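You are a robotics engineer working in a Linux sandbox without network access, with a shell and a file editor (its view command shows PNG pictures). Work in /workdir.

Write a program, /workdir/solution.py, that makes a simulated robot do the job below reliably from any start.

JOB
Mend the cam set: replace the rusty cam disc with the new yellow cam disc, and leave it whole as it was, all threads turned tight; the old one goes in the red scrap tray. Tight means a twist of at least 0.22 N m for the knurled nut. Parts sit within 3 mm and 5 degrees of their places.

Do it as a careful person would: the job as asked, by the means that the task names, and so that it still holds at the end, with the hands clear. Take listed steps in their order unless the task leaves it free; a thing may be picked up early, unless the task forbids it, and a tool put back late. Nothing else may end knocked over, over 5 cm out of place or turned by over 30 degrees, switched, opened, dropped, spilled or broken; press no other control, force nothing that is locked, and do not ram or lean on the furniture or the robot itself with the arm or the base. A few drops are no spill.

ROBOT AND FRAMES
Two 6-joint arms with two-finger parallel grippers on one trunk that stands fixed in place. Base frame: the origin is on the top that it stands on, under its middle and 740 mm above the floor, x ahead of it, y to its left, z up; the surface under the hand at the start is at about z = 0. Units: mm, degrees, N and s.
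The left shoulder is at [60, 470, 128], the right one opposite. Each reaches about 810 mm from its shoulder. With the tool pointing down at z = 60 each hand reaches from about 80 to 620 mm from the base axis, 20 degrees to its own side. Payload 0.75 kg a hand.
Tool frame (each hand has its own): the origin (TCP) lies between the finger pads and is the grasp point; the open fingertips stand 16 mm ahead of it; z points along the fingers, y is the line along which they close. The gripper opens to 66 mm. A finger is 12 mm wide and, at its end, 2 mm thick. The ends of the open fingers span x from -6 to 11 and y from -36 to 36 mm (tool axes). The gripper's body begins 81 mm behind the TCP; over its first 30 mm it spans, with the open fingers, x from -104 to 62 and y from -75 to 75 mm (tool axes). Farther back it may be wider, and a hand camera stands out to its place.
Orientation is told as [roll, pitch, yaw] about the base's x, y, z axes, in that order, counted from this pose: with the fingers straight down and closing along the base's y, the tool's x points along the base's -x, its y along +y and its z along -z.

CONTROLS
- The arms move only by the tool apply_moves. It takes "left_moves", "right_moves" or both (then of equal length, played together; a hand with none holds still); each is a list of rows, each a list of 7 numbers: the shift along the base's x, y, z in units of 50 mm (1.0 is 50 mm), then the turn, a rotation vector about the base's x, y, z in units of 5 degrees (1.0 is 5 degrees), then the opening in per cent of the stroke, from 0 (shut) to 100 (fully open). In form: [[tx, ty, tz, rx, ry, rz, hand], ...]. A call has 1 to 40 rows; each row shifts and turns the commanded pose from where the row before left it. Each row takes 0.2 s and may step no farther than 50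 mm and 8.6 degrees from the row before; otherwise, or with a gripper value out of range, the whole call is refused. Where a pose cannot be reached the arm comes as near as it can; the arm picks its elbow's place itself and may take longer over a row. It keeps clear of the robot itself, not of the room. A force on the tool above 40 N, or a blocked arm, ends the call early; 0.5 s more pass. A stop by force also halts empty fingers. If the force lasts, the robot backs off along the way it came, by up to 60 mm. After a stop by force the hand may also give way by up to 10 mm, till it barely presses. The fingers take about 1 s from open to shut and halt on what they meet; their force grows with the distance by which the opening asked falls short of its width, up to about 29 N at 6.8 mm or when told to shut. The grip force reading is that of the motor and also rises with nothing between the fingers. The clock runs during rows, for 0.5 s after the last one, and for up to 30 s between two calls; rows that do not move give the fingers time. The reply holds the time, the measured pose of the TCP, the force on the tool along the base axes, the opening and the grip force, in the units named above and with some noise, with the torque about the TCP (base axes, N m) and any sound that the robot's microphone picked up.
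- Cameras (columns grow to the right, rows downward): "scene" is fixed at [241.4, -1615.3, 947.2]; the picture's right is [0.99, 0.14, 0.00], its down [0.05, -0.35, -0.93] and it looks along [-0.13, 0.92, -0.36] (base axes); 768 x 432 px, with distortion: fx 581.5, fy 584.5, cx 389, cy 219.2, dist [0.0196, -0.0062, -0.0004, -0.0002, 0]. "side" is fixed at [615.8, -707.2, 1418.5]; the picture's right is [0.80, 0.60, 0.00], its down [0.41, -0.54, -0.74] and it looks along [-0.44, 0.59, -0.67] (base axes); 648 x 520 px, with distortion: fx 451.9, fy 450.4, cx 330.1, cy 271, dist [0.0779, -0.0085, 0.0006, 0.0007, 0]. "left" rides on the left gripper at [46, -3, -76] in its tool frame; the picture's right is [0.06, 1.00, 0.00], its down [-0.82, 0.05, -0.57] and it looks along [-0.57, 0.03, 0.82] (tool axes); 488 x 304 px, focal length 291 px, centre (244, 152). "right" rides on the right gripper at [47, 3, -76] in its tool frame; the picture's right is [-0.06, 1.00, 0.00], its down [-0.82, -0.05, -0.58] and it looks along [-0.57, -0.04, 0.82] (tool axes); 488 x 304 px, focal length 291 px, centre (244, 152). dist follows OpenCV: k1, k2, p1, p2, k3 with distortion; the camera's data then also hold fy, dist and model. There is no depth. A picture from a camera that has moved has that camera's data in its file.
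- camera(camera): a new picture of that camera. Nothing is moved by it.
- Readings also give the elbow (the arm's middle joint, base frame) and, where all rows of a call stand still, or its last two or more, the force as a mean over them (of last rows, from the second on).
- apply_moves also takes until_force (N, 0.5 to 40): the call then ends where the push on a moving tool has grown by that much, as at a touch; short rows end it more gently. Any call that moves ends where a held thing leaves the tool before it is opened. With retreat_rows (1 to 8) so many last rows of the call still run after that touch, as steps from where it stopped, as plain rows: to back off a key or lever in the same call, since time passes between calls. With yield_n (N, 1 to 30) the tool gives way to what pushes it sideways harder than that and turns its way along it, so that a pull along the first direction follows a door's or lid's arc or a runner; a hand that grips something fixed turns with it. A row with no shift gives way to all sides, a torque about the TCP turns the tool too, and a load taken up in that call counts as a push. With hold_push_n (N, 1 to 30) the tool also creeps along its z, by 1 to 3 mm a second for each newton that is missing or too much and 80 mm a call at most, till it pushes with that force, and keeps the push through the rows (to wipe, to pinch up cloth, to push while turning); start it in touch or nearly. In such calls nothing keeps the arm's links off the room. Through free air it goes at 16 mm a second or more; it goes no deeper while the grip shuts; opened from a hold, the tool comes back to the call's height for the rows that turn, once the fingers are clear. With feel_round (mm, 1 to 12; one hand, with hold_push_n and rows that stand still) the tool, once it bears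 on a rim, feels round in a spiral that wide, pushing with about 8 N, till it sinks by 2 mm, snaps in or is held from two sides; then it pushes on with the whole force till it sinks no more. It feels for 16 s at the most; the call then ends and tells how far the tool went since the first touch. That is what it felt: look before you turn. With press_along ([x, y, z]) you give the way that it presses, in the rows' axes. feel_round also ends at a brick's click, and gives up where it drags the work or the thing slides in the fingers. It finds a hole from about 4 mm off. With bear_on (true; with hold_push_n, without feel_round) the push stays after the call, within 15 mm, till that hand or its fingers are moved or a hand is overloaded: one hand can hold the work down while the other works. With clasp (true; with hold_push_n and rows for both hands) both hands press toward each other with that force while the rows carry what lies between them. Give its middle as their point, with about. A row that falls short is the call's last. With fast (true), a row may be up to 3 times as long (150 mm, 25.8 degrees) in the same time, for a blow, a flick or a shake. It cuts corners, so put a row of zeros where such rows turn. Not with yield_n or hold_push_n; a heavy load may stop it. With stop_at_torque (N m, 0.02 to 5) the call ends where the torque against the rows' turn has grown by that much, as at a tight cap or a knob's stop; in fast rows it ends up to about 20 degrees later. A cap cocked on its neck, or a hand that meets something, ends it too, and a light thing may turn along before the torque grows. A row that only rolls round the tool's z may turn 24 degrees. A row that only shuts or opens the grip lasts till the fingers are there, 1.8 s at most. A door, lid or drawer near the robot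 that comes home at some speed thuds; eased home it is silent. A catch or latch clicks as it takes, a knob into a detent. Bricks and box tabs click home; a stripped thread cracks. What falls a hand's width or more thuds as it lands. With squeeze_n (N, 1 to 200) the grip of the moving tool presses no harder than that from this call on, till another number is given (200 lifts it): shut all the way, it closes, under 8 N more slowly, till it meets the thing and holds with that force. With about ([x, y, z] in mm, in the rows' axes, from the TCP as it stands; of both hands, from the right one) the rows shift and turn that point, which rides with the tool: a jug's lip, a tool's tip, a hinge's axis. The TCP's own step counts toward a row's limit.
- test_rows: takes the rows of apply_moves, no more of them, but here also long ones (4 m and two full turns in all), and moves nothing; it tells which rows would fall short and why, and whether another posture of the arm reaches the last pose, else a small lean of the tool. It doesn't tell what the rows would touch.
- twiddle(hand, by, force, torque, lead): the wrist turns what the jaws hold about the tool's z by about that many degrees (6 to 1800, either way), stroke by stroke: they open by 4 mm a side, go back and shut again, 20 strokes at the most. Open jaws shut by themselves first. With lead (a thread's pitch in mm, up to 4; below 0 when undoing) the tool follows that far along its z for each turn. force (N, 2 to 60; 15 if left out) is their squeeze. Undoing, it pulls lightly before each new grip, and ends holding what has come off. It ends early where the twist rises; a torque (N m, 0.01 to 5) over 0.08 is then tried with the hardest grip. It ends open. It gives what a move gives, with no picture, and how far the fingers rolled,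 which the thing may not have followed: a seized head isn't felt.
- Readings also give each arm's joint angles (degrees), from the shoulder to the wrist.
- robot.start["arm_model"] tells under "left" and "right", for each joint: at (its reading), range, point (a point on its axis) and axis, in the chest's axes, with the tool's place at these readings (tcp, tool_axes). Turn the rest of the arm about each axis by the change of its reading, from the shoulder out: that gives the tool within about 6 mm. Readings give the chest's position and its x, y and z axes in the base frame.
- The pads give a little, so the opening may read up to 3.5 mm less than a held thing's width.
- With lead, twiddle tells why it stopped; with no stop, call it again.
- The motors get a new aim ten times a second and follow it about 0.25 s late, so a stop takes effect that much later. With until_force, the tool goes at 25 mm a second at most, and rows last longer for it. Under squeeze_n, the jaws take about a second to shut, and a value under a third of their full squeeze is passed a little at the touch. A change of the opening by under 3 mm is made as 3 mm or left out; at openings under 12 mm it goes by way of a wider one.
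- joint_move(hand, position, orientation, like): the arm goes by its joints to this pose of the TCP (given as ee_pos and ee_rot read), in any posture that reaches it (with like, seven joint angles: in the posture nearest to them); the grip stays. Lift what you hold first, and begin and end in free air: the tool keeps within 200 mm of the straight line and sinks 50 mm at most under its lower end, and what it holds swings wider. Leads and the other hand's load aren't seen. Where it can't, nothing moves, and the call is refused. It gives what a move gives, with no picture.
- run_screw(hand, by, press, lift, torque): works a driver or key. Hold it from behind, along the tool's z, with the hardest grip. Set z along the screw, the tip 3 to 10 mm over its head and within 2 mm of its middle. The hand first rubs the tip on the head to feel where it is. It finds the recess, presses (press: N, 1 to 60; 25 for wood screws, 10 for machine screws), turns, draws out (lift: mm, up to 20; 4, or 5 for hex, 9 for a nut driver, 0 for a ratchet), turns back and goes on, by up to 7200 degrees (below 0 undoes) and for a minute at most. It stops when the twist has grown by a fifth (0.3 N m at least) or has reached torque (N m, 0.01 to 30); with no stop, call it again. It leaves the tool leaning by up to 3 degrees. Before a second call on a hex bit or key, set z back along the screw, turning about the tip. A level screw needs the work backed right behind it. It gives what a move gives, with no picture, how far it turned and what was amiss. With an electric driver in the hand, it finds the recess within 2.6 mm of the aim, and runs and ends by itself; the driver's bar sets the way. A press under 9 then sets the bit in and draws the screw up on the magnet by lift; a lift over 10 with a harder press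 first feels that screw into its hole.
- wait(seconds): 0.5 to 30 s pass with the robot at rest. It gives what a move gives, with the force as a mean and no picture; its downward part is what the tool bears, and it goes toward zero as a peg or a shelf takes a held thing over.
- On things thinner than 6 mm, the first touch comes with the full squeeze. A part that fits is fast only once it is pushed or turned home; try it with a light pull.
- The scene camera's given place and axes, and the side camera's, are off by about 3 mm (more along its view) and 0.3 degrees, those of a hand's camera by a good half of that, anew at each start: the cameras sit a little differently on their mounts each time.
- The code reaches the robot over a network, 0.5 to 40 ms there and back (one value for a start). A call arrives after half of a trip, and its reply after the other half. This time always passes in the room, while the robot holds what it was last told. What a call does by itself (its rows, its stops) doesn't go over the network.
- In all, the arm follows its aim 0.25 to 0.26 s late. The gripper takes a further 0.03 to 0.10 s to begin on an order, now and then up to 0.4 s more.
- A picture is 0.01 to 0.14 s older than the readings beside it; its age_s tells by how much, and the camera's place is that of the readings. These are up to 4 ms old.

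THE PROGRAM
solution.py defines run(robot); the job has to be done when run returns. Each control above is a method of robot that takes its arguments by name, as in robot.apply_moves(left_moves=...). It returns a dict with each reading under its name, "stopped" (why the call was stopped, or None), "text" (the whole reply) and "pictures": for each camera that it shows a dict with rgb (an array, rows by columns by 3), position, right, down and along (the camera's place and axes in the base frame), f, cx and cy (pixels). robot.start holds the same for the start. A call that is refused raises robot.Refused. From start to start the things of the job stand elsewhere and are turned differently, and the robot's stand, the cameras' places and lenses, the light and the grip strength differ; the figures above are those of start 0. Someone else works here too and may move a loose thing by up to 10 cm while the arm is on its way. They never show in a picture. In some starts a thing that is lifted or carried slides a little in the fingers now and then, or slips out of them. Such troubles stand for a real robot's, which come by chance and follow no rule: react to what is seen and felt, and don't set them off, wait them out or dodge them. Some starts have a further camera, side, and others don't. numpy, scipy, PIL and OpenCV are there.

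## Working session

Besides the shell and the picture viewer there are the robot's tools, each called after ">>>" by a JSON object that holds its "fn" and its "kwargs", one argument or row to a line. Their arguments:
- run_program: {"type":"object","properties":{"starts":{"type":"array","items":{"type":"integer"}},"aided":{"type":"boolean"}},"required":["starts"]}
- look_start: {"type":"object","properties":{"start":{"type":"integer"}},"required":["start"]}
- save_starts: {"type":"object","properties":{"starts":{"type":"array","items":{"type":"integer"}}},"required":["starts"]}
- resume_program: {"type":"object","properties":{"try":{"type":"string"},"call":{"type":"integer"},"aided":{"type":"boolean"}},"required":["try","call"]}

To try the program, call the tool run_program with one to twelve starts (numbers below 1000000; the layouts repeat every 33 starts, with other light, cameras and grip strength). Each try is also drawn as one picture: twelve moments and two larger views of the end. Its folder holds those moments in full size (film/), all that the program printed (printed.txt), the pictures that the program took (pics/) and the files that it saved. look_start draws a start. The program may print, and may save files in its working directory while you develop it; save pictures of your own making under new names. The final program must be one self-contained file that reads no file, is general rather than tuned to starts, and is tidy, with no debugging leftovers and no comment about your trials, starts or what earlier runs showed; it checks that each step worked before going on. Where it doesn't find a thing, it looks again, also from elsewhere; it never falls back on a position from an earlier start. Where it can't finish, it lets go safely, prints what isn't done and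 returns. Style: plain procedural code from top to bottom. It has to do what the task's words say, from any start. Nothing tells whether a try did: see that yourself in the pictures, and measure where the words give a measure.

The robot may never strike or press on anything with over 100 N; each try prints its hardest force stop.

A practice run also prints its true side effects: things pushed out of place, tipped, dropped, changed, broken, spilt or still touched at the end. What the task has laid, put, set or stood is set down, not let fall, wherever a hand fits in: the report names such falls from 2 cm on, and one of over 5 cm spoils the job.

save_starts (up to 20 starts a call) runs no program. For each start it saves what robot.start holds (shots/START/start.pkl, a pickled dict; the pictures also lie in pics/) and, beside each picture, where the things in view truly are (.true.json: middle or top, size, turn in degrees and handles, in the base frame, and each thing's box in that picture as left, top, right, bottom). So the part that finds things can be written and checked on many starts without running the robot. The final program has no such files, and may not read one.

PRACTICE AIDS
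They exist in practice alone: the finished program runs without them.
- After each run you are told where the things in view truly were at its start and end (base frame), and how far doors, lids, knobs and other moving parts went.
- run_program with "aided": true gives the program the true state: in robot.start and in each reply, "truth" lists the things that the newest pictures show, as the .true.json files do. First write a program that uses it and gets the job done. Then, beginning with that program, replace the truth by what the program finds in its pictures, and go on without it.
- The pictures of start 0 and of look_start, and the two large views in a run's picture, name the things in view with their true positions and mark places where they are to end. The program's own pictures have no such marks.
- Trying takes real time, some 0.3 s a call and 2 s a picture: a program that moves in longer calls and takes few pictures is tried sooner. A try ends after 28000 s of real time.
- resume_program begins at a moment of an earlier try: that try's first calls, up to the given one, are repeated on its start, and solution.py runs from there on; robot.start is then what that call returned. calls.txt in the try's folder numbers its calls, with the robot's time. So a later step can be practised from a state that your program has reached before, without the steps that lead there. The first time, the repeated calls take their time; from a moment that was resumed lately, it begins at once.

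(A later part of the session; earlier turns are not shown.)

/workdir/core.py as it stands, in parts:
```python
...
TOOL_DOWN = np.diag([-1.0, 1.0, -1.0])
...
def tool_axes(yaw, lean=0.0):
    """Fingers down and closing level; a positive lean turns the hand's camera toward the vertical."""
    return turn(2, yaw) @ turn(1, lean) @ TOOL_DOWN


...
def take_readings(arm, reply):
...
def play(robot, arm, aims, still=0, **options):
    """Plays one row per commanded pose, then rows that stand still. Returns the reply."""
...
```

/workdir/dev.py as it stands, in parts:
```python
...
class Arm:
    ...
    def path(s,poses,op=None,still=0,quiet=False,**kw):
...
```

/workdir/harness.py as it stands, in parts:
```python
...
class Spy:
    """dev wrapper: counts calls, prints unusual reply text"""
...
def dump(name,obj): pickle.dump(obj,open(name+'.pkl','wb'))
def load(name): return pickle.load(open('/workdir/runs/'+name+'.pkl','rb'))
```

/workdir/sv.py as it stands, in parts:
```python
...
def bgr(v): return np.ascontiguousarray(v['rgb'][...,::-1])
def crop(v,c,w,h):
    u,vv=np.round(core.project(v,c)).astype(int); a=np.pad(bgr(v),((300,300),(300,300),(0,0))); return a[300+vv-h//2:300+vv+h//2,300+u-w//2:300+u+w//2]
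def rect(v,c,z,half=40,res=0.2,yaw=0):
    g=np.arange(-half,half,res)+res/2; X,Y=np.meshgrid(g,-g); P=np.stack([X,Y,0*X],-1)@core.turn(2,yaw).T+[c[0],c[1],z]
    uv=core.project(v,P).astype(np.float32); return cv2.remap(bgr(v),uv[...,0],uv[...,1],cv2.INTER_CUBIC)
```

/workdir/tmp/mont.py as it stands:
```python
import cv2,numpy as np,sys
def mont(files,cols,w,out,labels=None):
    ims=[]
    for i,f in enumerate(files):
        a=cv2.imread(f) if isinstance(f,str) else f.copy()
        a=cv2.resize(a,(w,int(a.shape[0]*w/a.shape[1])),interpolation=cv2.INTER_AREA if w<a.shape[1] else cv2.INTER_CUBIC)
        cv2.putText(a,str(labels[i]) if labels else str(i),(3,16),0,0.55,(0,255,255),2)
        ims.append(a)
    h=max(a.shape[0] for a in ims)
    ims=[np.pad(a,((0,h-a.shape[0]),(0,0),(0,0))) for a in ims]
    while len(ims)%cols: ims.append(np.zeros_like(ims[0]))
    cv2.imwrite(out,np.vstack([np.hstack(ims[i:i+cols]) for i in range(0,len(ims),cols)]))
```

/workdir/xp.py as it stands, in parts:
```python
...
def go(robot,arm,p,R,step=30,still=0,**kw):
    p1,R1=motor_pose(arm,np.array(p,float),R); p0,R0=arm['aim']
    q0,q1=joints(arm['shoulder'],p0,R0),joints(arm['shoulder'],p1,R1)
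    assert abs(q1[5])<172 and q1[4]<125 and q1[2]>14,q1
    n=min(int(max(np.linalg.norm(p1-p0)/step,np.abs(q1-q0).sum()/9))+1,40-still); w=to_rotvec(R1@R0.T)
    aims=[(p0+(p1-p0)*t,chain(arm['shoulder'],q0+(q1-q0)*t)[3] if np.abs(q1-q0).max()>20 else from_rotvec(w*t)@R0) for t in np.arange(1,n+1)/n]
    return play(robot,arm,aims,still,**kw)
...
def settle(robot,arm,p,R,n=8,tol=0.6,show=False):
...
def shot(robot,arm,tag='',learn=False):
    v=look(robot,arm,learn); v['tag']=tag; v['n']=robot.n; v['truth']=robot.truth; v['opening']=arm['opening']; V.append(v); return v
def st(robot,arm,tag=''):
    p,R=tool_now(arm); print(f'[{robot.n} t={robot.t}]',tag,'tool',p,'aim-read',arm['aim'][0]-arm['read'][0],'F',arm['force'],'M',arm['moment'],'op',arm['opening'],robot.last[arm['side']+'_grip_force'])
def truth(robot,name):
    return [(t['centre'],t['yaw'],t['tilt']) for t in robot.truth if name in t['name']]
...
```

```bash
cd /workdir && ls && cat core.py
```

```text
__pycache__
core.py
dev.py
harness.py
pics
runs
shots
solution.py
spk.py
start0
sv.py
tmp
xp.py
import cv2
import numpy as np
from scipy.optimize import least_squares
from scipy.spatial import cKDTree
from scipy.spatial.transform import Rotation

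# ---------------------------------------------------------------- arm geometry
UPPER_ARM, ELBOW_BEND, FOREARM, HAND = 305.94, 11.31, 300.0, 199.7
TOOL_DOWN = np.diag([-1.0, 1.0, -1.0])
LINK_TO_TOOL = np.array([[0.0, 0.0, 1.0], [0.0, 1.0, 0.0], [-1.0, 0.0, 0.0]])
UP = np.array([0.0, 0.0, 1.0])
# Spread of the unknown errors: joint zeros, sag, camera shift and turn, base tilt and height, link lengths.
ERROR_SPREAD = np.array([0.5, 1, 1, 3, 3, 3] + [0.3, 0.3, 0.5, 0.5] + [2, 2, 2, 0.25, 0.25, 0.25] + [0.4, 0.4, 1.0] + [0.6, 0.6])


def turn(axis, degrees):
    """Rotation matrices about one axis, for one angle or an array of them."""
    c, s = np.cos(np.radians(degrees)), np.sin(np.radians(degrees))
    i, j = (axis + 1) % 3, (axis + 2) % 3
    m = np.zeros(np.shape(degrees) + (3, 3))
    m[..., axis, axis] = 1
    m[..., i, i] = m[..., j, j] = c
    m[..., j, i], m[..., i, j] = s, -s
    return m


def from_rotvec(degrees):
    return Rotation.from_rotvec(degrees, degrees=True).as_matrix()


def to_rotvec(matrix):
    return Rotation.from_matrix(matrix).as_rotvec(degrees=True)


def wrap(degrees):
    return (degrees + 180.0) % 360.0 - 180.0


def tool_axes(yaw, lean=0.0):
    """Fingers down and closing level; a positive lean turns the hand's camera toward the vertical."""
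    return turn(2, yaw) @ turn(1, lean) @ TOOL_DOWN


def chain(shoulder, q, stretch=(0.0, 0.0)):
    """Elbow, wrist, tool point and tool axes at the joint angles q (last index: the six joints)."""
    q = np.asarray(q, float)
    swing = turn(2, q[..., 0])
    elbow = shoulder + (swing @ turn(1, q[..., 1] + ELBOW_BEND))[..., 2] * (UPPER_ARM + stretch[0])
    fore = swing @ turn(1, q[..., 1] + q[..., 2] - 90)
    wrist = elbow + fore[..., 0] * (FOREARM + stretch[1])
    axes = fore @ turn(0, q[..., 3]) @ turn(1, q[..., 4]) @ turn(0, q[..., 5]) @ LINK_TO_TOOL
    return elbow, wrist, wrist + axes[..., 2] * HAND, axes


def joints(shoulder, point, axes):
    """Joint angles with the elbow up; a pose out of reach gives the stretched arm."""
    w = point - axes[..., 2] * HAND - shoulder
    d = np.linalg.norm(w, axis=-1)
    swing = np.degrees(np.arctan2(w[..., 1], w[..., 0]))
    inner = np.arccos(np.clip((UPPER_ARM ** 2 + d ** 2 - FOREARM ** 2) / (2 * UPPER_ARM * d), -1, 1))
    lift = np.degrees(np.arctan2(np.hypot(w[..., 0], w[..., 1]), w[..., 2]) - inner) - ELBOW_BEND
    fold = np.arccos(np.clip((UPPER_ARM ** 2 + FOREARM ** 2 - d ** 2) / (2 * UPPER_ARM * FOREARM), -1, 1))
    bend = 180 - np.degrees(fold) + ELBOW_BEND
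    m = np.swapaxes(turn(2, swing) @ turn(1, lift + bend - 90), -1, -2) @ axes @ LINK_TO_TOOL.T
    wrist = [np.arctan2(m[..., 1, 0], -m[..., 2, 0]), np.arccos(np.clip(m[..., 0, 0], -1, 1)), np.arctan2(m[..., 0, 1], m[..., 0, 2])]
    return np.stack([swing, lift, bend, *np.degrees(wrist)], axis=-1)


def true_tool(arm, q, errors=None):
    """Where the tool really is when the motors read q."""
    e = arm["errors"] if errors is None else errors
    q = np.asarray(q, float)
    elbow, wrist, point, axes = chain(arm["shoulder"], q)
    swing = turn(2, q[..., 0])
    fore = swing @ turn(1, q[..., 1] + q[..., 2] - 90)
    load = wrist + 80 * axes[..., 2]
    pivots = [(arm["shoulder"], swing[..., 1], 300), (elbow, swing[..., 1], 300), (wrist, fore[..., 0], 80),
              (wrist, (fore @ turn(0, q[..., 3]))[..., 1], 80)]
    real = q + e[:6]
    for k, (pivot, axis, lever) in enumerate(pivots):
        real[..., k + 1] += e[6 + k] * np.sum(np.cross(UP, load - pivot) * axis, axis=-1) / lever
    _, _, point, axes = chain(np.zeros(3), real, e[19:21])
    tilt = turn(0, e[16]) @ turn(1, e[17])
    return arm["shoulder"] + e[18] * UP + point @ tilt.T, tilt @ axes


def true_camera(arm, q, errors=None):
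    e = arm["errors"] if errors is None else errors
    point, axes = true_tool(arm, q, e)
    return point + axes @ (arm["mount"][0] + e[10:13]), axes @ from_rotvec(e[13:16]) @ arm["mount"][1]


def motor_pose(arm, point, axes):
    """The pose that the motors have to read for the tool to be truly at the given one."""
    p, r = np.array(point, float), np.array(axes, float)
    for _ in range(4):
        tp, tr = true_tool(arm, joints(arm["shoulder"], p, r))
        p, r = p + point - tp, axes @ np.swapaxes(tr, -1, -2) @ r
    return p, r


# ---------------------------------------------------------------- cameras
def make_view(picture):
    u, _, vt = np.linalg.svd(np.array([picture["right"], picture["down"], picture["along"]], float).T)
    return {"rgb": np.asarray(picture["rgb"]), "at": np.array(picture["position"], float), "axes": u @ vt,
            "focal": np.array([picture["f"], picture.get("fy", picture["f"])], float),
            "centre": np.array([picture["cx"], picture["cy"]], float), "dist": picture.get("dist")}


def project(view, points):
    """Pixels of points in the base frame; points behind the camera land far outside the picture."""
    c = (np.asarray(points, float) - view["at"]) @ view["axes"]
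    xy = np.where(c[..., 2:] > 5, c[..., :2] / np.maximum(c[..., 2:], 5), 50.0)
    if view["dist"] is not None:
        k1, k2, p1, p2, k3 = view["dist"]
        x, y = xy[..., 0], xy[..., 1]
        r2 = np.minimum(x * x + y * y, 2.0)
        gain = 1 + r2 * (k1 + r2 * (k2 + r2 * k3))
        xy = np.stack([x * gain + 2 * p1 * x * y + p2 * (r2 + 2 * x * x), y * gain + p1 * (r2 + 2 * y * y) + 2 * p2 * x * y], axis=-1)
    return xy * view["focal"] + view["centre"]


def on_plane(view, pixels, z=0.0):
    """Where the rays through pixels of a hand's camera meet the level plane at height z."""
    xy = (np.asarray(pixels, float) - view["centre"]) / view["focal"]
    rays = np.concatenate([xy, np.ones(xy.shape[:-1] + (1,))], axis=-1) @ view["axes"].T
    return view["at"] + rays * ((z - view["at"][2]) / np.minimum(rays[..., 2:], -0.02))


def table_mask(rgb):
    r, g, b = cv2.split(cv2.GaussianBlur(rgb.astype(np.float32), (0, 0), 1.2) + 2)
    return (g + b > 2.36 * r) & (np.abs(np.log(b / g)) < 0.22) & (g > 45)


# ---------------------------------------------------------------- calibration from the specks on the table
def find_specks(rgb):
    table = cv2.morphologyEx(table_mask(rgb).astype(np.uint8), cv2.MORPH_OPEN, np.ones((5, 5), np.uint8))
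    _, labels, stats, _ = cv2.connectedComponentsWithStats(1 - table)
    table[stats[labels, cv2.CC_STAT_AREA] < 150] = 1
    inside = cv2.erode(table, np.ones((13, 13), np.uint8), borderValue=0) > 0
    if not inside.any():
        return np.zeros((0, 2))
    light = np.log(rgb[..., 1].astype(np.float32) + rgb[..., 2] + 10)
    dark = cv2.GaussianBlur(light, (0, 0), 4.0) - cv2.GaussianBlur(light, (0, 0), 1.4)
    peaks = inside & (dark == cv2.dilate(dark, np.ones((9, 9), np.uint8))) & (dark > 6.5 * np.median(np.abs(dark[inside])))
    dv, du = np.mgrid[-5:6, -5:6]
    specks = []
    for v, u in zip(*np.nonzero(peaks)):
        d = dark[v - 5:v + 6, u - 5:u + 6]
        uu, vv = d[5, 7] + d[5, 3] - 2 * d[5, 5], d[7, 5] + d[3, 5] - 2 * d[5, 5]
        uv = (d[7, 7] + d[3, 3] - d[7, 3] - d[3, 7]) / 4
        if uu * vv - uv * uv > 0.17 * (uu + vv) ** 2:
            w = np.maximum(d - 0.35 * d[5, 5], 0)
            specks.append((u + np.sum(w * du) / w.sum(), v + np.sum(w * dv) / w.sum()))
    return np.array(specks).reshape(-1, 2)


def match_specks(view, specks, marks):
    """The number of the known mark behind each speck (-1: none), allowing for an error in the view's pose."""
    best = np.full(len(specks), -1)
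    ground = on_plane(view, specks)
    pairs = np.array([(i, j) for i, near in enumerate(cKDTree(marks).query_ball_point(ground, 35)) for j in near])
    if len(pairs) < 6:
        return best
    shifts = marks[pairs[:, 1]] - ground[pairs[:, 0]]
    gaps = np.linalg.norm(shifts[:, None] - shifts[None], axis=-1)

    def seen(x, points):
        return project(dict(view, at=view["at"] + x[:3], axes=from_rotvec(x[3:]) @ view["axes"]), points)

    for k in np.argsort(-np.exp(-gaps ** 2 / 18).sum(axis=1))[:12]:
        (i, j), x = pairs[gaps[k] < 4].T, np.zeros(6)
        for gate in (6, 4, 2.5, 1.5):
            if len(i) >= 3:
                x = least_squares(lambda x: np.r_[(seen(x, marks[j]) - specks[i]).ravel() / 0.7, x / [5, 5, 5, 2, 2, 2]],
                                  x, loss="soft_l1", max_nfev=8).x
                gap, j = cKDTree(seen(x, marks)).query(specks)
                i, j = np.nonzero(gap < gate)[0], j[gap < gate]
        if len(i) > np.sum(best >= 0):
            best[:] = -1
            best[i] = j
        if len(i) > max(10, 0.4 * len(specks)):
            break
    return best


def speck_misfit(arm, errors):
    """The marks that all sightings give under these errors, and each sighting's miss in pixels."""
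    shot, mark, xy = arm["sight_shot"], arm["sight_mark"], arm["sight_ray"]
    at, axes = true_camera(arm, np.array(arm["shots"]), errors)
    at, axes = at[shot], axes[shot]
    rays = axes[:, :, 0] * xy[:, :1] + axes[:, :, 1] * xy[:, 1:] + axes[:, :, 2]
    depth = -at[:, 2] / rays[:, 2]
    ground = at + rays * depth[:, None]
    weight = depth ** -3.0
    marks = np.stack([np.bincount(mark, weight * ground[:, k]) for k in range(3)], axis=1) / np.bincount(mark, weight)[:, None]
    c = np.einsum("ni,nij->nj", marks[mark] - at, axes)
    return marks, (c[:, :2] / c[:, 2:] - xy) * arm["focal"]


def learn_from(arm, view):
    """Adds a picture's specks to the arm's map of the table and refits the arm's errors. Tells if it could."""
    specks = find_specks(view["rgb"])
    specks = specks[np.linalg.norm(on_plane(view, specks) - view["at"], axis=1) < 520]
    if len(specks) < 8:
        return False
    marks = speck_misfit(arm, arm["errors"])[0] if arm["shots"] else np.zeros((0, 3))
    numbers = match_specks(view, specks, marks) if arm["shots"] else np.full(len(specks), -1)
    if arm["shots"] and np.sum(numbers >= 0) < 8:
        return False
    numbers[numbers < 0] = len(marks) + np.arange(np.sum(numbers < 0))
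    arm["sight_shot"] = np.r_[arm["sight_shot"], np.full(len(specks), len(arm["shots"]))]
    arm["sight_mark"] = np.r_[arm["sight_mark"], numbers]
    arm["sight_ray"] = np.vstack([arm["sight_ray"], (specks - view["centre"]) / view["focal"]])
    arm["shots"].append(view["q"])

    def misfit(errors, soft):
        miss = speck_misfit(arm, errors)[1] / 0.6
        miss /= (1 + np.sum(miss ** 2, axis=1, keepdims=True) / soft ** 2) ** 0.25
        return np.r_[miss.ravel(), (errors - arm["expected"]) / arm["spread"]]

    for soft in (10, 1):
        arm["errors"] = least_squares(misfit, arm["errors"], args=(soft,), x_scale=ERROR_SPREAD, max_nfev=6).x
    return True


def look(robot, arm, learn=False):
    """A picture from the arm's camera, with the camera's true pose."""
    view = make_view(robot.camera(camera=arm["side"])["pictures"][arm["side"]])
    axes = view["axes"] @ arm["mount"][1].T
    view["q"] = joints(arm["shoulder"], view["at"] - axes @ arm["mount"][0], axes)
    view["at"], view["axes"] = true_camera(arm, view["q"])
    view["learnt"] = learn and learn_from(arm, view)
    view["at"], view["axes"] = true_camera(arm, view["q"])
    view["tool"] = true_tool(arm, view["q"])
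    return view


# ---------------------------------------------------------------- moving
def take_readings(arm, reply):
    side = arm["side"]
    arm["read"] = (np.array(reply[side + "_ee_pos"], float),
                   Rotation.from_euler("xyz", reply[side + "_ee_rot"], degrees=True).as_matrix() @ TOOL_DOWN)
    arm["q"] = joints(arm["shoulder"], *arm["read"])
    arm["force"] = np.array(reply[side + "_contact_force"], float)
    arm["moment"] = np.array(reply[side + "_moment"], float)
    arm["opening"] = float(reply[side + "_opening"])


def make_arm(start, side):
    shoulder = np.array(start["chest position"], float) + start["arm_model"][side]["point"][1]
    arm = {"side": side, "shoulder": shoulder, "errors": np.zeros(len(ERROR_SPREAD)), "expected": np.zeros(len(ERROR_SPREAD)),
           "spread": ERROR_SPREAD.copy(), "grip": 100.0, "shots": [],
           "sight_shot": np.zeros(0, int), "sight_mark": np.zeros(0, int), "sight_ray": np.zeros((0, 2))}
    take_readings(arm, start)
    view = make_view(start["pictures"][side])
    point, axes = arm["aim"] = arm["read"]
    arm["mount"] = (axes.T @ (view["at"] - point), axes.T @ view["axes"])
    arm["focal"] = view["focal"]
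    return arm


def tool_now(arm):
    return true_tool(arm, arm["q"])


def play(robot, arm, aims, still=0, **options):
    """Plays one row per commanded pose, then rows that stand still. Returns the reply."""
    rows = []
    for point, axes in aims:
        rows.append([*(point - arm["aim"][0]) / 50, *to_rotvec(axes @ arm["aim"][1].T) / 5, arm["grip"]])
        arm["aim"] = (point, axes)
    rows += [[0, 0, 0, 0, 0, 0, arm["grip"]]] * still
    reply = robot.apply_moves(**{arm["side"] + "_moves": [[float(x) for x in row] for row in rows]}, **options)
    take_readings(arm, reply)
    if reply["stopped"]:
        arm["aim"] = arm["read"]
    return reply
```

```bash
cd /workdir && cat harness.py xp.py sv.py solution.py && ls runs
```

```text
import sys, pickle, numpy as np
np.set_printoptions(precision=2,suppress=True,linewidth=200)
KEYS=('time','left_','right_','chest')
class Spy:
    """dev wrapper: counts calls, prints unusual reply text"""
    def __init__(s,robot,n=0): s.robot=robot; s.start=robot.start; s.Refused=robot.Refused; s.n=n; s.last=robot.start; s.truth=robot.start.get('truth'); s.t=0
    def __getattr__(s,name):
        def f(**kw):
            s.n+=1; r=getattr(s.robot,name)(**kw)
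            if name!='camera':
                s.last=r; s.t=r.get('time',s.t)
                x=[l for l in r['text'].split('\n') if not l.startswith(KEYS) and 'joints allow' not in l]
                if x or r['stopped']: print(f'   [{s.n} t={s.t} {name}]',x,r['stopped'] if r['stopped'] and r['stopped'] not in r['text'] else '')
            if r.get('truth'): s.truth=r['truth']
            return r
        return f
def dump(name,obj): pickle.dump(obj,open(name+'.pkl','wb'))
def load(name): return pickle.load(open('/workdir/runs/'+name+'.pkl','rb'))
from core import *
from harness import *
V=[]
def go(robot,arm,p,R,step=30,still=0,**kw):
    p1,R1=motor_pose(arm,np.array(p,float),R); p0,R0=arm['aim']
    q0,q1=joints(arm['shoulder'],p0,R0),joints(arm['shoulder'],p1,R1)
    assert abs(q1[5])<172 and q1[4]<125 and q1[2]>14,q1
    n=min(int(max(np.linalg.norm(p1-p0)/step,np.abs(q1-q0).sum()/9))+1,40-still); w=to_rotvec(R1@R0.T)
    aims=[(p0+(p1-p0)*t,chain(arm['shoulder'],q0+(q1-q0)*t)[3] if np.abs(q1-q0).max()>20 else from_rotvec(w*t)@R0) for t in np.arange(1,n+1)/n]
    return play(robot,arm,aims,still,**kw)
def err(arm,p,R):
    tp,tR=tool_now(arm); return np.r_[tp-p,to_rotvec(tR@R.T)]
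def settle(robot,arm,p,R,n=8,tol=0.6,show=False):
    qt=joints(arm['shoulder'],*motor_pose(arm,np.array(p,float),R))
    for i in range(n):
        e=err(arm,p,R)
        if show: print('   settle',e,arm['q']-qt)
        if np.linalg.norm(e[:3])<tol and np.abs(e[3:]).max()<0.6: break
        qa=joints(arm['shoulder'],*arm['aim'])+0.9*(qt-arm['q'])
        play(robot,arm,[chain(arm['shoulder'],qa)[2:]])
    return err(arm,p,R)
def shot(robot,arm,tag='',learn=False):
    v=look(robot,arm,learn); v['tag']=tag; v['n']=robot.n; v['truth']=robot.truth; v['opening']=arm['opening']; V.append(v); return v
def st(robot,arm,tag=''):
    p,R=tool_now(arm); print(f'[{robot.n} t={robot.t}]',tag,'tool',p,'aim-read',arm['aim'][0]-arm['read'][0],'F',arm['force'],'M',arm['moment'],'op',arm['opening'],robot.last[arm['side']+'_grip_force'])
def truth(robot,name):
    return [(t['centre'],t['yaw'],t['tilt']) for t in robot.truth if name in t['name']]
def sweep(robot,a,S,z0,z1,y0,y1,step=8,**kw):
    """turn about the vertical through S, keeping the present joint offset of the aim"""
    n=int(abs(y1-y0)/step)+1
    aims=[motor_pose(a,np.array([S[0],S[1],z0+(z1-z0)*t]),tool_axes(y0+(y1-y0)*t)) for t in np.arange(1,n+1)/n]
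    return play(robot,a,aims,**kw)
import sys; sys.path.insert(0,'/workdir/tmp')
from mont import *; from harness import *; import core
def bgr(v): return np.ascontiguousarray(v['rgb'][...,::-1])
def crop(v,c,w,h):
    u,vv=np.round(core.project(v,c)).astype(int); a=np.pad(bgr(v),((300,300),(300,300),(0,0))); return a[300+vv-h//2:300+vv+h//2,300+u-w//2:300+u+w//2]
def rect(v,c,z,half=40,res=0.2,yaw=0):
    g=np.arange(-half,half,res)+res/2; X,Y=np.meshgrid(g,-g); P=np.stack([X,Y,0*X],-1)@core.turn(2,yaw).T+[c[0],c[1],z]
    uv=core.project(v,P).astype(np.float32); return cv2.remap(bgr(v),uv[...,0],uv[...,1],cv2.INTER_CUBIC)
import sys,time; sys.path.insert(0,'/workdir')
from xp import *
def run(robot):
    a,n=load('009_start0/state'); robot=Spy(robot,n)
    R=tool_axes(70); P=np.array([200,-40,0.])
    go(robot,a,P+[0,0,150],R); st(robot,a)
    r=robot.test_rows(right_moves=[[0,0,0,0,0,0,100]]); print(r)
    r=robot.test_rows(right_moves=[[0,20,0,0,0,0,100]]); print(r['text'])
    for i in range(3):
        r=robot.wait(seconds=2); take_readings(a,r); st(robot,a,'wait')
    p,Rm=a['aim']; rpy=Rotation.from_matrix(Rm@TOOL_DOWN).as_euler('xyz',degrees=True)
    r=robot.joint_move(hand='right',position=[float(x) for x in p],orientation=[float(x) for x in rpy]); take_readings(a,r); st(robot,a,'joint_move')
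    for k in range(2):
      for d in [2]*6+[-2]*12+[2]*6:
        play(robot,a,[(a['aim'][0]+[0,0,d],a['aim'][1])]); 
        if k==0: st(robot,a,f'z{d}')
    st(robot,a,'after small')
    for k in range(4):
        for y in (-30,70): go(robot,a,P+[0,0,150],tool_axes(y))
        st(robot,a,'after turns')
    r=robot.joint_move(hand='right',position=[float(x) for x in p],orientation=[float(x) for x in rpy]); take_readings(a,r); st(robot,a,'joint_move')
    go(robot,a,P+[0,0,30],R); st(robot,a)
    for z in range(26,-4,-3): go(robot,a,P+[0,0,z],R); st(robot,a,f'down {z}')
    for i in range(2):
        r=robot.wait(seconds=2); take_readings(a,r); st(robot,a,'wait')
    go(robot,a,P+[0,0,40],R); st(robot,a)
    go(robot,a,P+[0,0,0],R,step=5,until_force=5); st(robot,a,'until5')
    go(robot,a,P+[0,0,40],R); st(robot,a)
    play(robot,a,[],still=10,hold_push_n=4); st(robot,a,'push4')
    play(robot,a,[],still=2); st(robot,a,'after')
003_start0
004_start0
004_start3
004_start6
005_start0
005_start3
005_start6
006_start0
007_start0
008_start0
009_start0
010_start0
```

View /workdir/start0/pics/000_side.png

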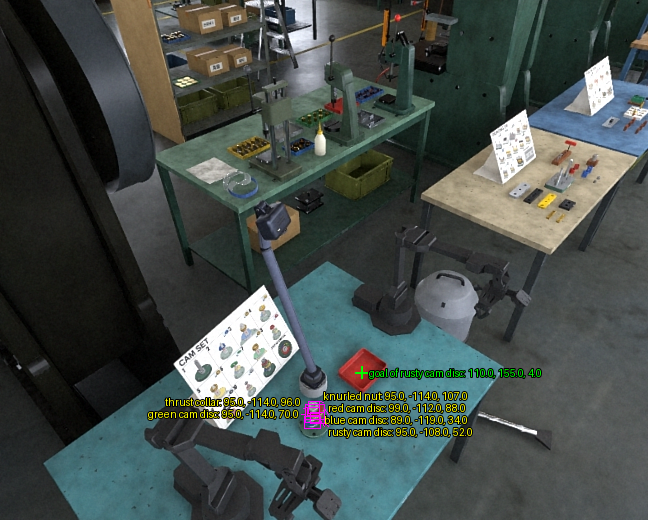

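```bash
cd /workdir && cat shots/0/pics/000_side.true.json 2>/dev/null | head -c 3500; ls shots/0/pics; cat runs/009_start0/solution.py 2>/dev/null; ls runs/009_start0
```

```text
{"time_s": 0.0, "things": [{"name": "blue cam disc", "centre": [89.0, -119.0, 34.0], "size": [55.0, 55.0, 8.0], "yaw": 85.0, "tilt": 0, "foot_top_z": [30.0, 38.0], "box": [304, 416, 320, 428]}, {"name": "yellow cam disc", "centre": [171.0, -232.0, 4.0], "size": [59.0, 51.0, 8.0], "yaw": -44.0, "tilt": 0, "foot_top_z": [0.0, 8.0]}, {"name": "green cam disc", "centre": [95.0, -114.0, 70.0], "size": [66.0, 44.0, 8.0], "yaw": 85.0, "tilt": 0, "foot_top_z": [66.0, 74.0], "box": [305, 404, 319, 422]}, {"name": "red cam disc", "centre": [99.0, -112.0, 88.0], "size": [60.0, 54.0, 8.0], "yaw": 85.0, "tilt": 0, "foot_top_z": [84.0, 92.0], "box": [305, 404, 324, 419]}, {"name": "thrust collar", "centre": [95.0, -114.0, 96.0], "size": [38.0, 38.0, 8.0], "yaw": 85.0, "tilt": 0, "foot_top_z": [92.0, 100.0], "box": [307, 407, 319, 415]}, {"name": "knurled nut", "centre": [95.0, -114.0, 107.0], "size": [34.0, 34.0, 14.0], "yaw": 85.0, "tilt": 0, "foot_top_z": [100.0, 114.0], "box": [308, 401, 319, 413]}, {"name": "rusty cam disc", "centre": [95.0, -108.0, 52.0], "size": [59.0, 51.0, 8.0], "yaw": 85.0, "tilt": 0, "foot_top_z": [48.0, 56.0], "box": [310, 412, 324, 423]}, {"name": "scrap", "top": [110.0, 155.0, 4.0], "size": [144.0, 114.0], "yaw": 85.0}]}000_left.json
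000_left.png
000_left.true.json
000_right.json
000_right.png
000_right.true.json
000_scene.json
000_scene.png
000_scene.true.json
000_side.json
000_side.png
000_side.true.json
import sys,time; sys.path.insert(0,'/workdir')
from xp import *
def top(robot,a,c,z,tag,yaw=70):
    R=tool_axes(yaw,30); p=np.array([c[0],c[1],0.])-R@a['mount'][0]*[1,1,0]; p[2]=z
    go(robot,a,p,R,still=2); shot(robot,a,tag)
def run(robot):
    a,n=load('008_start0/state'); robot=Spy(robot,n)
    S=np.array([102.4,-115.6,0]); R=tool_axes(-50); z=125
    for i in range(12,24):
        p=S+[0,0,z]; a['grip']=75; go(robot,a,p,R,step=8); e=settle(robot,a,p,R,n=4,tol=1); v=shot(robot,a,'nut%d'%i); print(i,truth(robot,'nut'))
        a['grip']=0; play(robot,a,[],still=1)
        sweep(robot,a,S,z,z+1,-50,70)
        z0=tool_now(a)[0][2]
        go(robot,a,S+[0,0,z+9],tool_axes(70),step=4,still=2); st(robot,a,'pull')
        if tool_now(a)[0][2]>z0+4: break
        go(robot,a,S+[0,0,z],tool_axes(70),step=6)
        a['grip']=75; play(robot,a,[],still=1); sweep(robot,a,S,z,z,70,-50); z+=0.5
    R=tool_axes(70)
    go(robot,a,S+[0,0,150],R,still=1); shot(robot,a,'nut held'); print(truth(robot,'nut'))
    P=np.array([230,-120,0.])
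    go(robot,a,P+[0,0,150],R); go(robot,a,P+[0,0,30],R); settle(robot,a,P+[0,0,26],R,n=3,tol=1); shot(robot,a,'low')
    for z in (22,20,18,16,14): go(robot,a,P+[0,0,z],R); st(robot,a,f'down {z}')
    a['grip']=75; play(robot,a,[],still=1); shot(robot,a,'released'); a['grip']=100; go(robot,a,P+[0,0,60],R,still=1); shot(robot,a,'nut above'); print(truth(robot,'nut'))
    top(robot,a,P,60,'nut top'); go(robot,a,P+[0,0,160],R)
    top(robot,a,S,160,'collar top'); go(robot,a,S+[0,0,140],R,still=1); shot(robot,a,'collar above')
    dump('state',(a,robot.n)); dump('views',V)
calls.txt
film
film.png
pics
printed.txt
solution.py
state.pkl
views.pkl
```

```bash
cd /workdir && cat >> xp.py <<'EOF'
def resync(robot,a):
    p,Rm=a['read']; rpy=Rotation.from_matrix(Rm@TOOL_DOWN).as_euler('xyz',degrees=True)
    r=robot.joint_move(hand=a['side'],position=[float(x) for x in p],orientation=[float(x) for x in rpy]); a['aim']=(p,Rm); take_readings(a,r)
def top(robot,a,c,z,tag,yaw=70,lean=30):
    R=tool_axes(yaw,lean); p=np.array([c[0],c[1],0.])-R@a['mount'][0]*[1,1,0]; p[2]=z
    go(robot,a,p,R,still=2); return shot(robot,a,tag)
EOF
cat > solution.py <<'EOF'
import sys,time; sys.path.insert(0,'/workdir')
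from xp import *
def take(robot,a,name,c,ztop,yaw,P,zfree=128,depth=6.5,h=8):
    R=tool_axes(yaw); c=np.array([c[0],c[1],0.]); z=ztop-depth+15
    a['grip']=100; go(robot,a,c+[0,0,150],R); resync(robot,a); settle(robot,a,c+[0,0,135],R,n=3,tol=1); shot(robot,a,name+' hover')
    go(robot,a,c+[0,0,z+12],R,step=10); settle(robot,a,c+[0,0,z+12],R,n=3,tol=1); e=settle(robot,a,c+[0,0,z],R,n=4,tol=0.8); print(name,'at grasp',e); shot(robot,a,name+' around')
    a['grip']=0; play(robot,a,[],still=1); st(robot,a,'shut'); shot(robot,a,name+' shut')
    zz=z
    while zz<zfree+16:
        zz+=12; go(robot,a,c+[0,0,zz],R,step=6); st(robot,a,'lift')
    shot(robot,a,name+' held'); print(truth(robot,name))
    P=np.array([P[0],P[1],0.]); go(robot,a,P+[0,0,150],R); zl=z-(ztop-h)
    go(robot,a,P+[0,0,zl+12],R); resync(robot,a); settle(robot,a,P+[0,0,zl+8],R,n=3,tol=1); shot(robot,a,name+' low')
    p,Rm=a['aim']; play(robot,a,[(p-[0,0,4*k],Rm) for k in range(1,6)],until_force=4); st(robot,a,'down'); a['aim']=a['read']
    a['grip']=100; play(robot,a,[],still=1); shot(robot,a,name+' released'); go(robot,a,P+[0,0,60],R,still=1); shot(robot,a,name+' above'); print(truth(robot,name))
    top(robot,a,P,50,name+' top'); go(robot,a,P+[0,0,160],R)
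def run(robot):
    a,n=load('009_start0/state'); robot=Spy(robot,n); take_readings(a,robot.start); resync(robot,a)
    S=np.array([102.4,-115.6,0])
    take(robot,a,'collar',S,100,70,(190,-45))
    top(robot,a,S,150,'stack top'); top(robot,a,S,140,'stack top2',yaw=0)
    R=tool_axes(60,-25); go(robot,a,S+[0,0,160],R); go(robot,a,S+[0,0,95]-R[:,2]*55,R,still=2); shot(robot,a,'stack side'); go(robot,a,S+[0,0,160],tool_axes(70))
    Y=np.array([178,-233,0.]); go(robot,a,Y+[0,0,160],tool_axes(70)); top(robot,a,Y,50,'yellow top'); go(robot,a,Y+[0,0,160],tool_axes(70))
    dump('state',(a,robot.n)); dump('views',V)
EOF
```

```text
(no output)
```

>>> {"fn": "resume_program", "kwargs": {
  "try": "009_start0",
  "call": 255,
  "aided": true
}}

```text
start 0: the program ran to its end; ended at 385 s after 49 calls; force stops 0; side effects: none; picture: runs/011_start0/film.png
truly, at the start (base frame, mm): blue cam disc middle [89.0, -119.0, 34.0], turned 85.0 degrees; yellow cam disc middle [171.0, -232.0, 4.0], turned -44.0 degrees; green cam disc middle [95.0, -114.0, 70.0], turned 85.0 degrees; red cam disc middle [99.0, -112.0, 88.0], turned 85.0 degrees; thrust collar middle [95.0, -114.0, 96.0], turned 85.0 degrees; knurled nut middle [95.0, -114.0, 107.0], turned 85.0 degrees; rusty cam disc middle [95.0, -108.0, 52.0], turned 85.0 degrees; scrap top [110.0, 155.0, 4.0], turned 85.0 degrees
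truly, at the end (base frame, mm): blue cam disc middle [89.0, -119.0, 34.0], turned 85.0 degrees; yellow cam disc middle [136.0, -285.0, 4.0], turned -48.0 degrees; green cam disc middle [95.0, -114.0, 70.0], turned 85.0 degrees; red cam disc middle [99.0, -112.0, 88.0], turned 90.0 degrees; thrust collar middle [185.0, -35.0, 4.0], turned 90.0 degrees; knurled nut middle [224.0, -118.0, 7.0], turned -159.0 degrees; rusty cam disc middle [95.0, -108.0, 52.0], turned 85.0 degrees; scrap top [110.0, 155.0, 4.0], turned 85.0 degrees; red scrap tray middle [110.0, 155.0, 15.0], turned 85.0 degrees; leaflet middle [-234.0, -114.0, 133.0], turned 93.0 degrees
collar at grasp [-0.43 -0.94 -0.7   0.05  0.02  0.01]
[272 t=343.5] shut tool [ 105.41 -119.09  105.56] aim-read [-4.78  5.32  3.49] F [ 2.6 -4.3  0.7] M [ 0.04  0.1  -0.04] op 50.6 28.9
   [274 t=345.0 apply_moves] ['stopped in row 2 (right hand): the held thing left the tool; the commanded pose is now the measured one'] 
[274 t=345.0] lift tool [ 100.9  -120.93  109.61] aim-read [0. 0. 0.] F [ 0.8 -1.  -1. ] M [-0.02  0.04 -0.01] op 35.6 29.1
[275 t=346.3] lift tool [ 100.61 -117.59  124.44] aim-read [1.8  1.92 7.93] F [-0.1  0.  -3.1] M [ 0.09 -0.09  0.01] op 35.6 29.2
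[276 t=347.4] lift tool [ 100.51 -117.47  136.82] aim-read [1.89 1.8  7.55] F [-0.6  1.  -3.3] M [ 0.06 -0.05  0.03] op 35.6 28.7
[([94.0, -111.0, 124.0], 90.0, 1)]
   [285 t=355.4 apply_moves] ["stopped in row 5 (right hand): the force on the tool changed by as much as was asked; the commanded pose now lies on the row's line, as far along as the tool got"] 
[285 t=355.4] down tool [191.65 -43.21  16.68] aim-read [0. 0. 0.] F [-1.  -2.6  0.3] M [ 0.15 -0.01 -0.04] op 35.6 28.6
[([185.0, -35.0, 4.0], 90.0, 0)]
```

```bash
cd /workdir && cat > tmp/v.py <<'EOF'
import sys; sys.path.insert(0,'/workdir')
from sv import *
V=load('011_start0/views'); print([(v['tag'],np.round(v['tool'][0],1).tolist(),v['opening']) for v in V])
sel=[v for v in V if v['tag'] in ('collar hover','collar around','collar shut','collar held','stack top','stack side')]
mont([bgr(v) for v in sel],2,640,'tmp/m.png',[v['tag'] for v in sel])
EOF
python3 tmp/v.py; cat runs/011_start0/calls.txt | sed -n 262,276p | cut -c1-200
```

```text
[('collar hover', [102.8, -116.4, 134.4], 66.0), ('collar around', [102.0, -116.6, 107.9], 66.0), ('collar shut', [105.2, -119.5, 105.7], 50.6), ('collar held', [100.6, -117.9, 136.8], 35.6), ('collar low', [191.0, -45.8, 22.9], 35.6), ('collar released', [191.6, -43.3, 16.5], 65.6), ('collar above', [190.4, -46.9, 51.8], 65.6), ('collar top', [191.4, -42.5, 52.9], 65.6), ('stack top', [111.0, -111.0, 158.6], 65.6), ('stack top2', [103.3, -115.8, 141.6], 65.6), ('stack side', [93.7, -133.7, 147.9], 65.6), ('yellow top', [181.6, -231.5, 56.6], 65.6)]
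262 335.7 s camera
263 336.8 s apply_moves
264 337.6 s apply_moves
265 338.3 s apply_moves
266 339.0 s apply_moves
267 339.7 s apply_moves
268 340.4 s apply_moves
269 341.1 s apply_moves
270 341.9 s apply_moves
271 341.9 s camera
272 343.5 s apply_moves
273 343.5 s camera
274 345.0 s apply_moves
275 346.3 s apply_moves
276 347.4 s apply_moves
```

View /workdir/tmp/m.png

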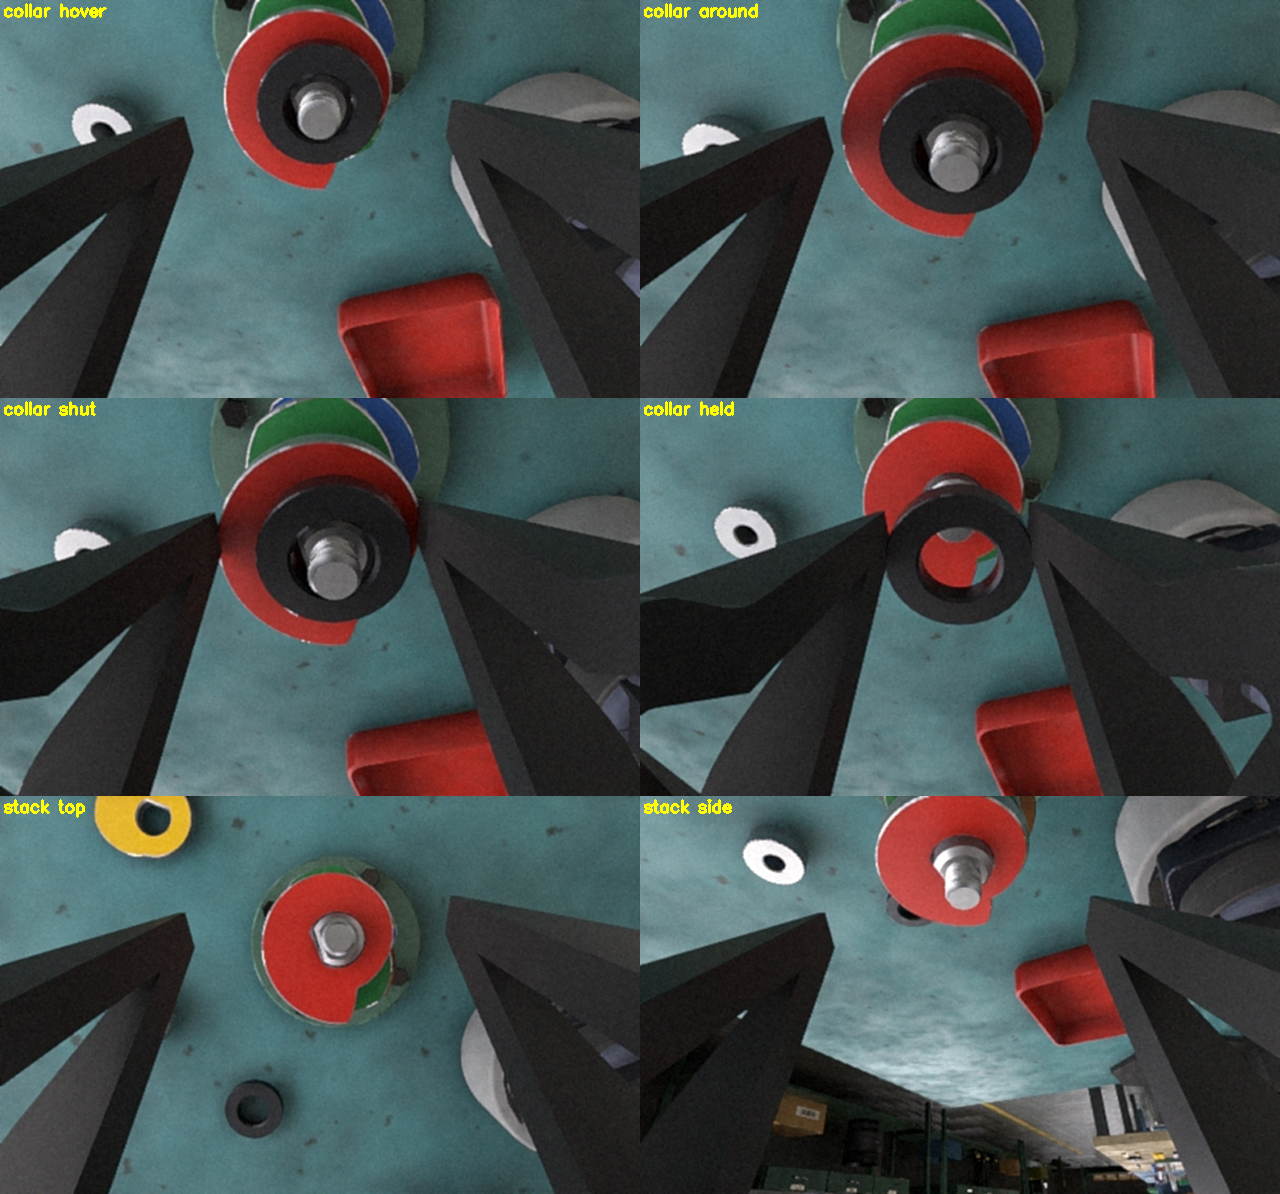

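```bash
cd /workdir && cat > tmp/v.py <<'EOF'
import sys; sys.path.insert(0,'/workdir')
from sv import *
V={v['tag']:v for v in load('011_start0/views')}
S=(102.4,-115.6)
ims=[rect(V['stack top'],S,92,40,0.16,90),rect(V['stack top2'],S,92,40,0.16,90),rect(V['collar top'],(191.5,-38),8,40,0.16),cv2.resize(crop(V['stack side'],(*S,98),90,90),(500,500),interpolation=cv2.INTER_CUBIC),bgr(V['yellow top']),bgr(V['collar low'])]
mont(ims,3,500,'tmp/m.png',['red','red2','collar','side','y','low'])
EOF
python3 tmp/v.py
```

```text
(no output)
```

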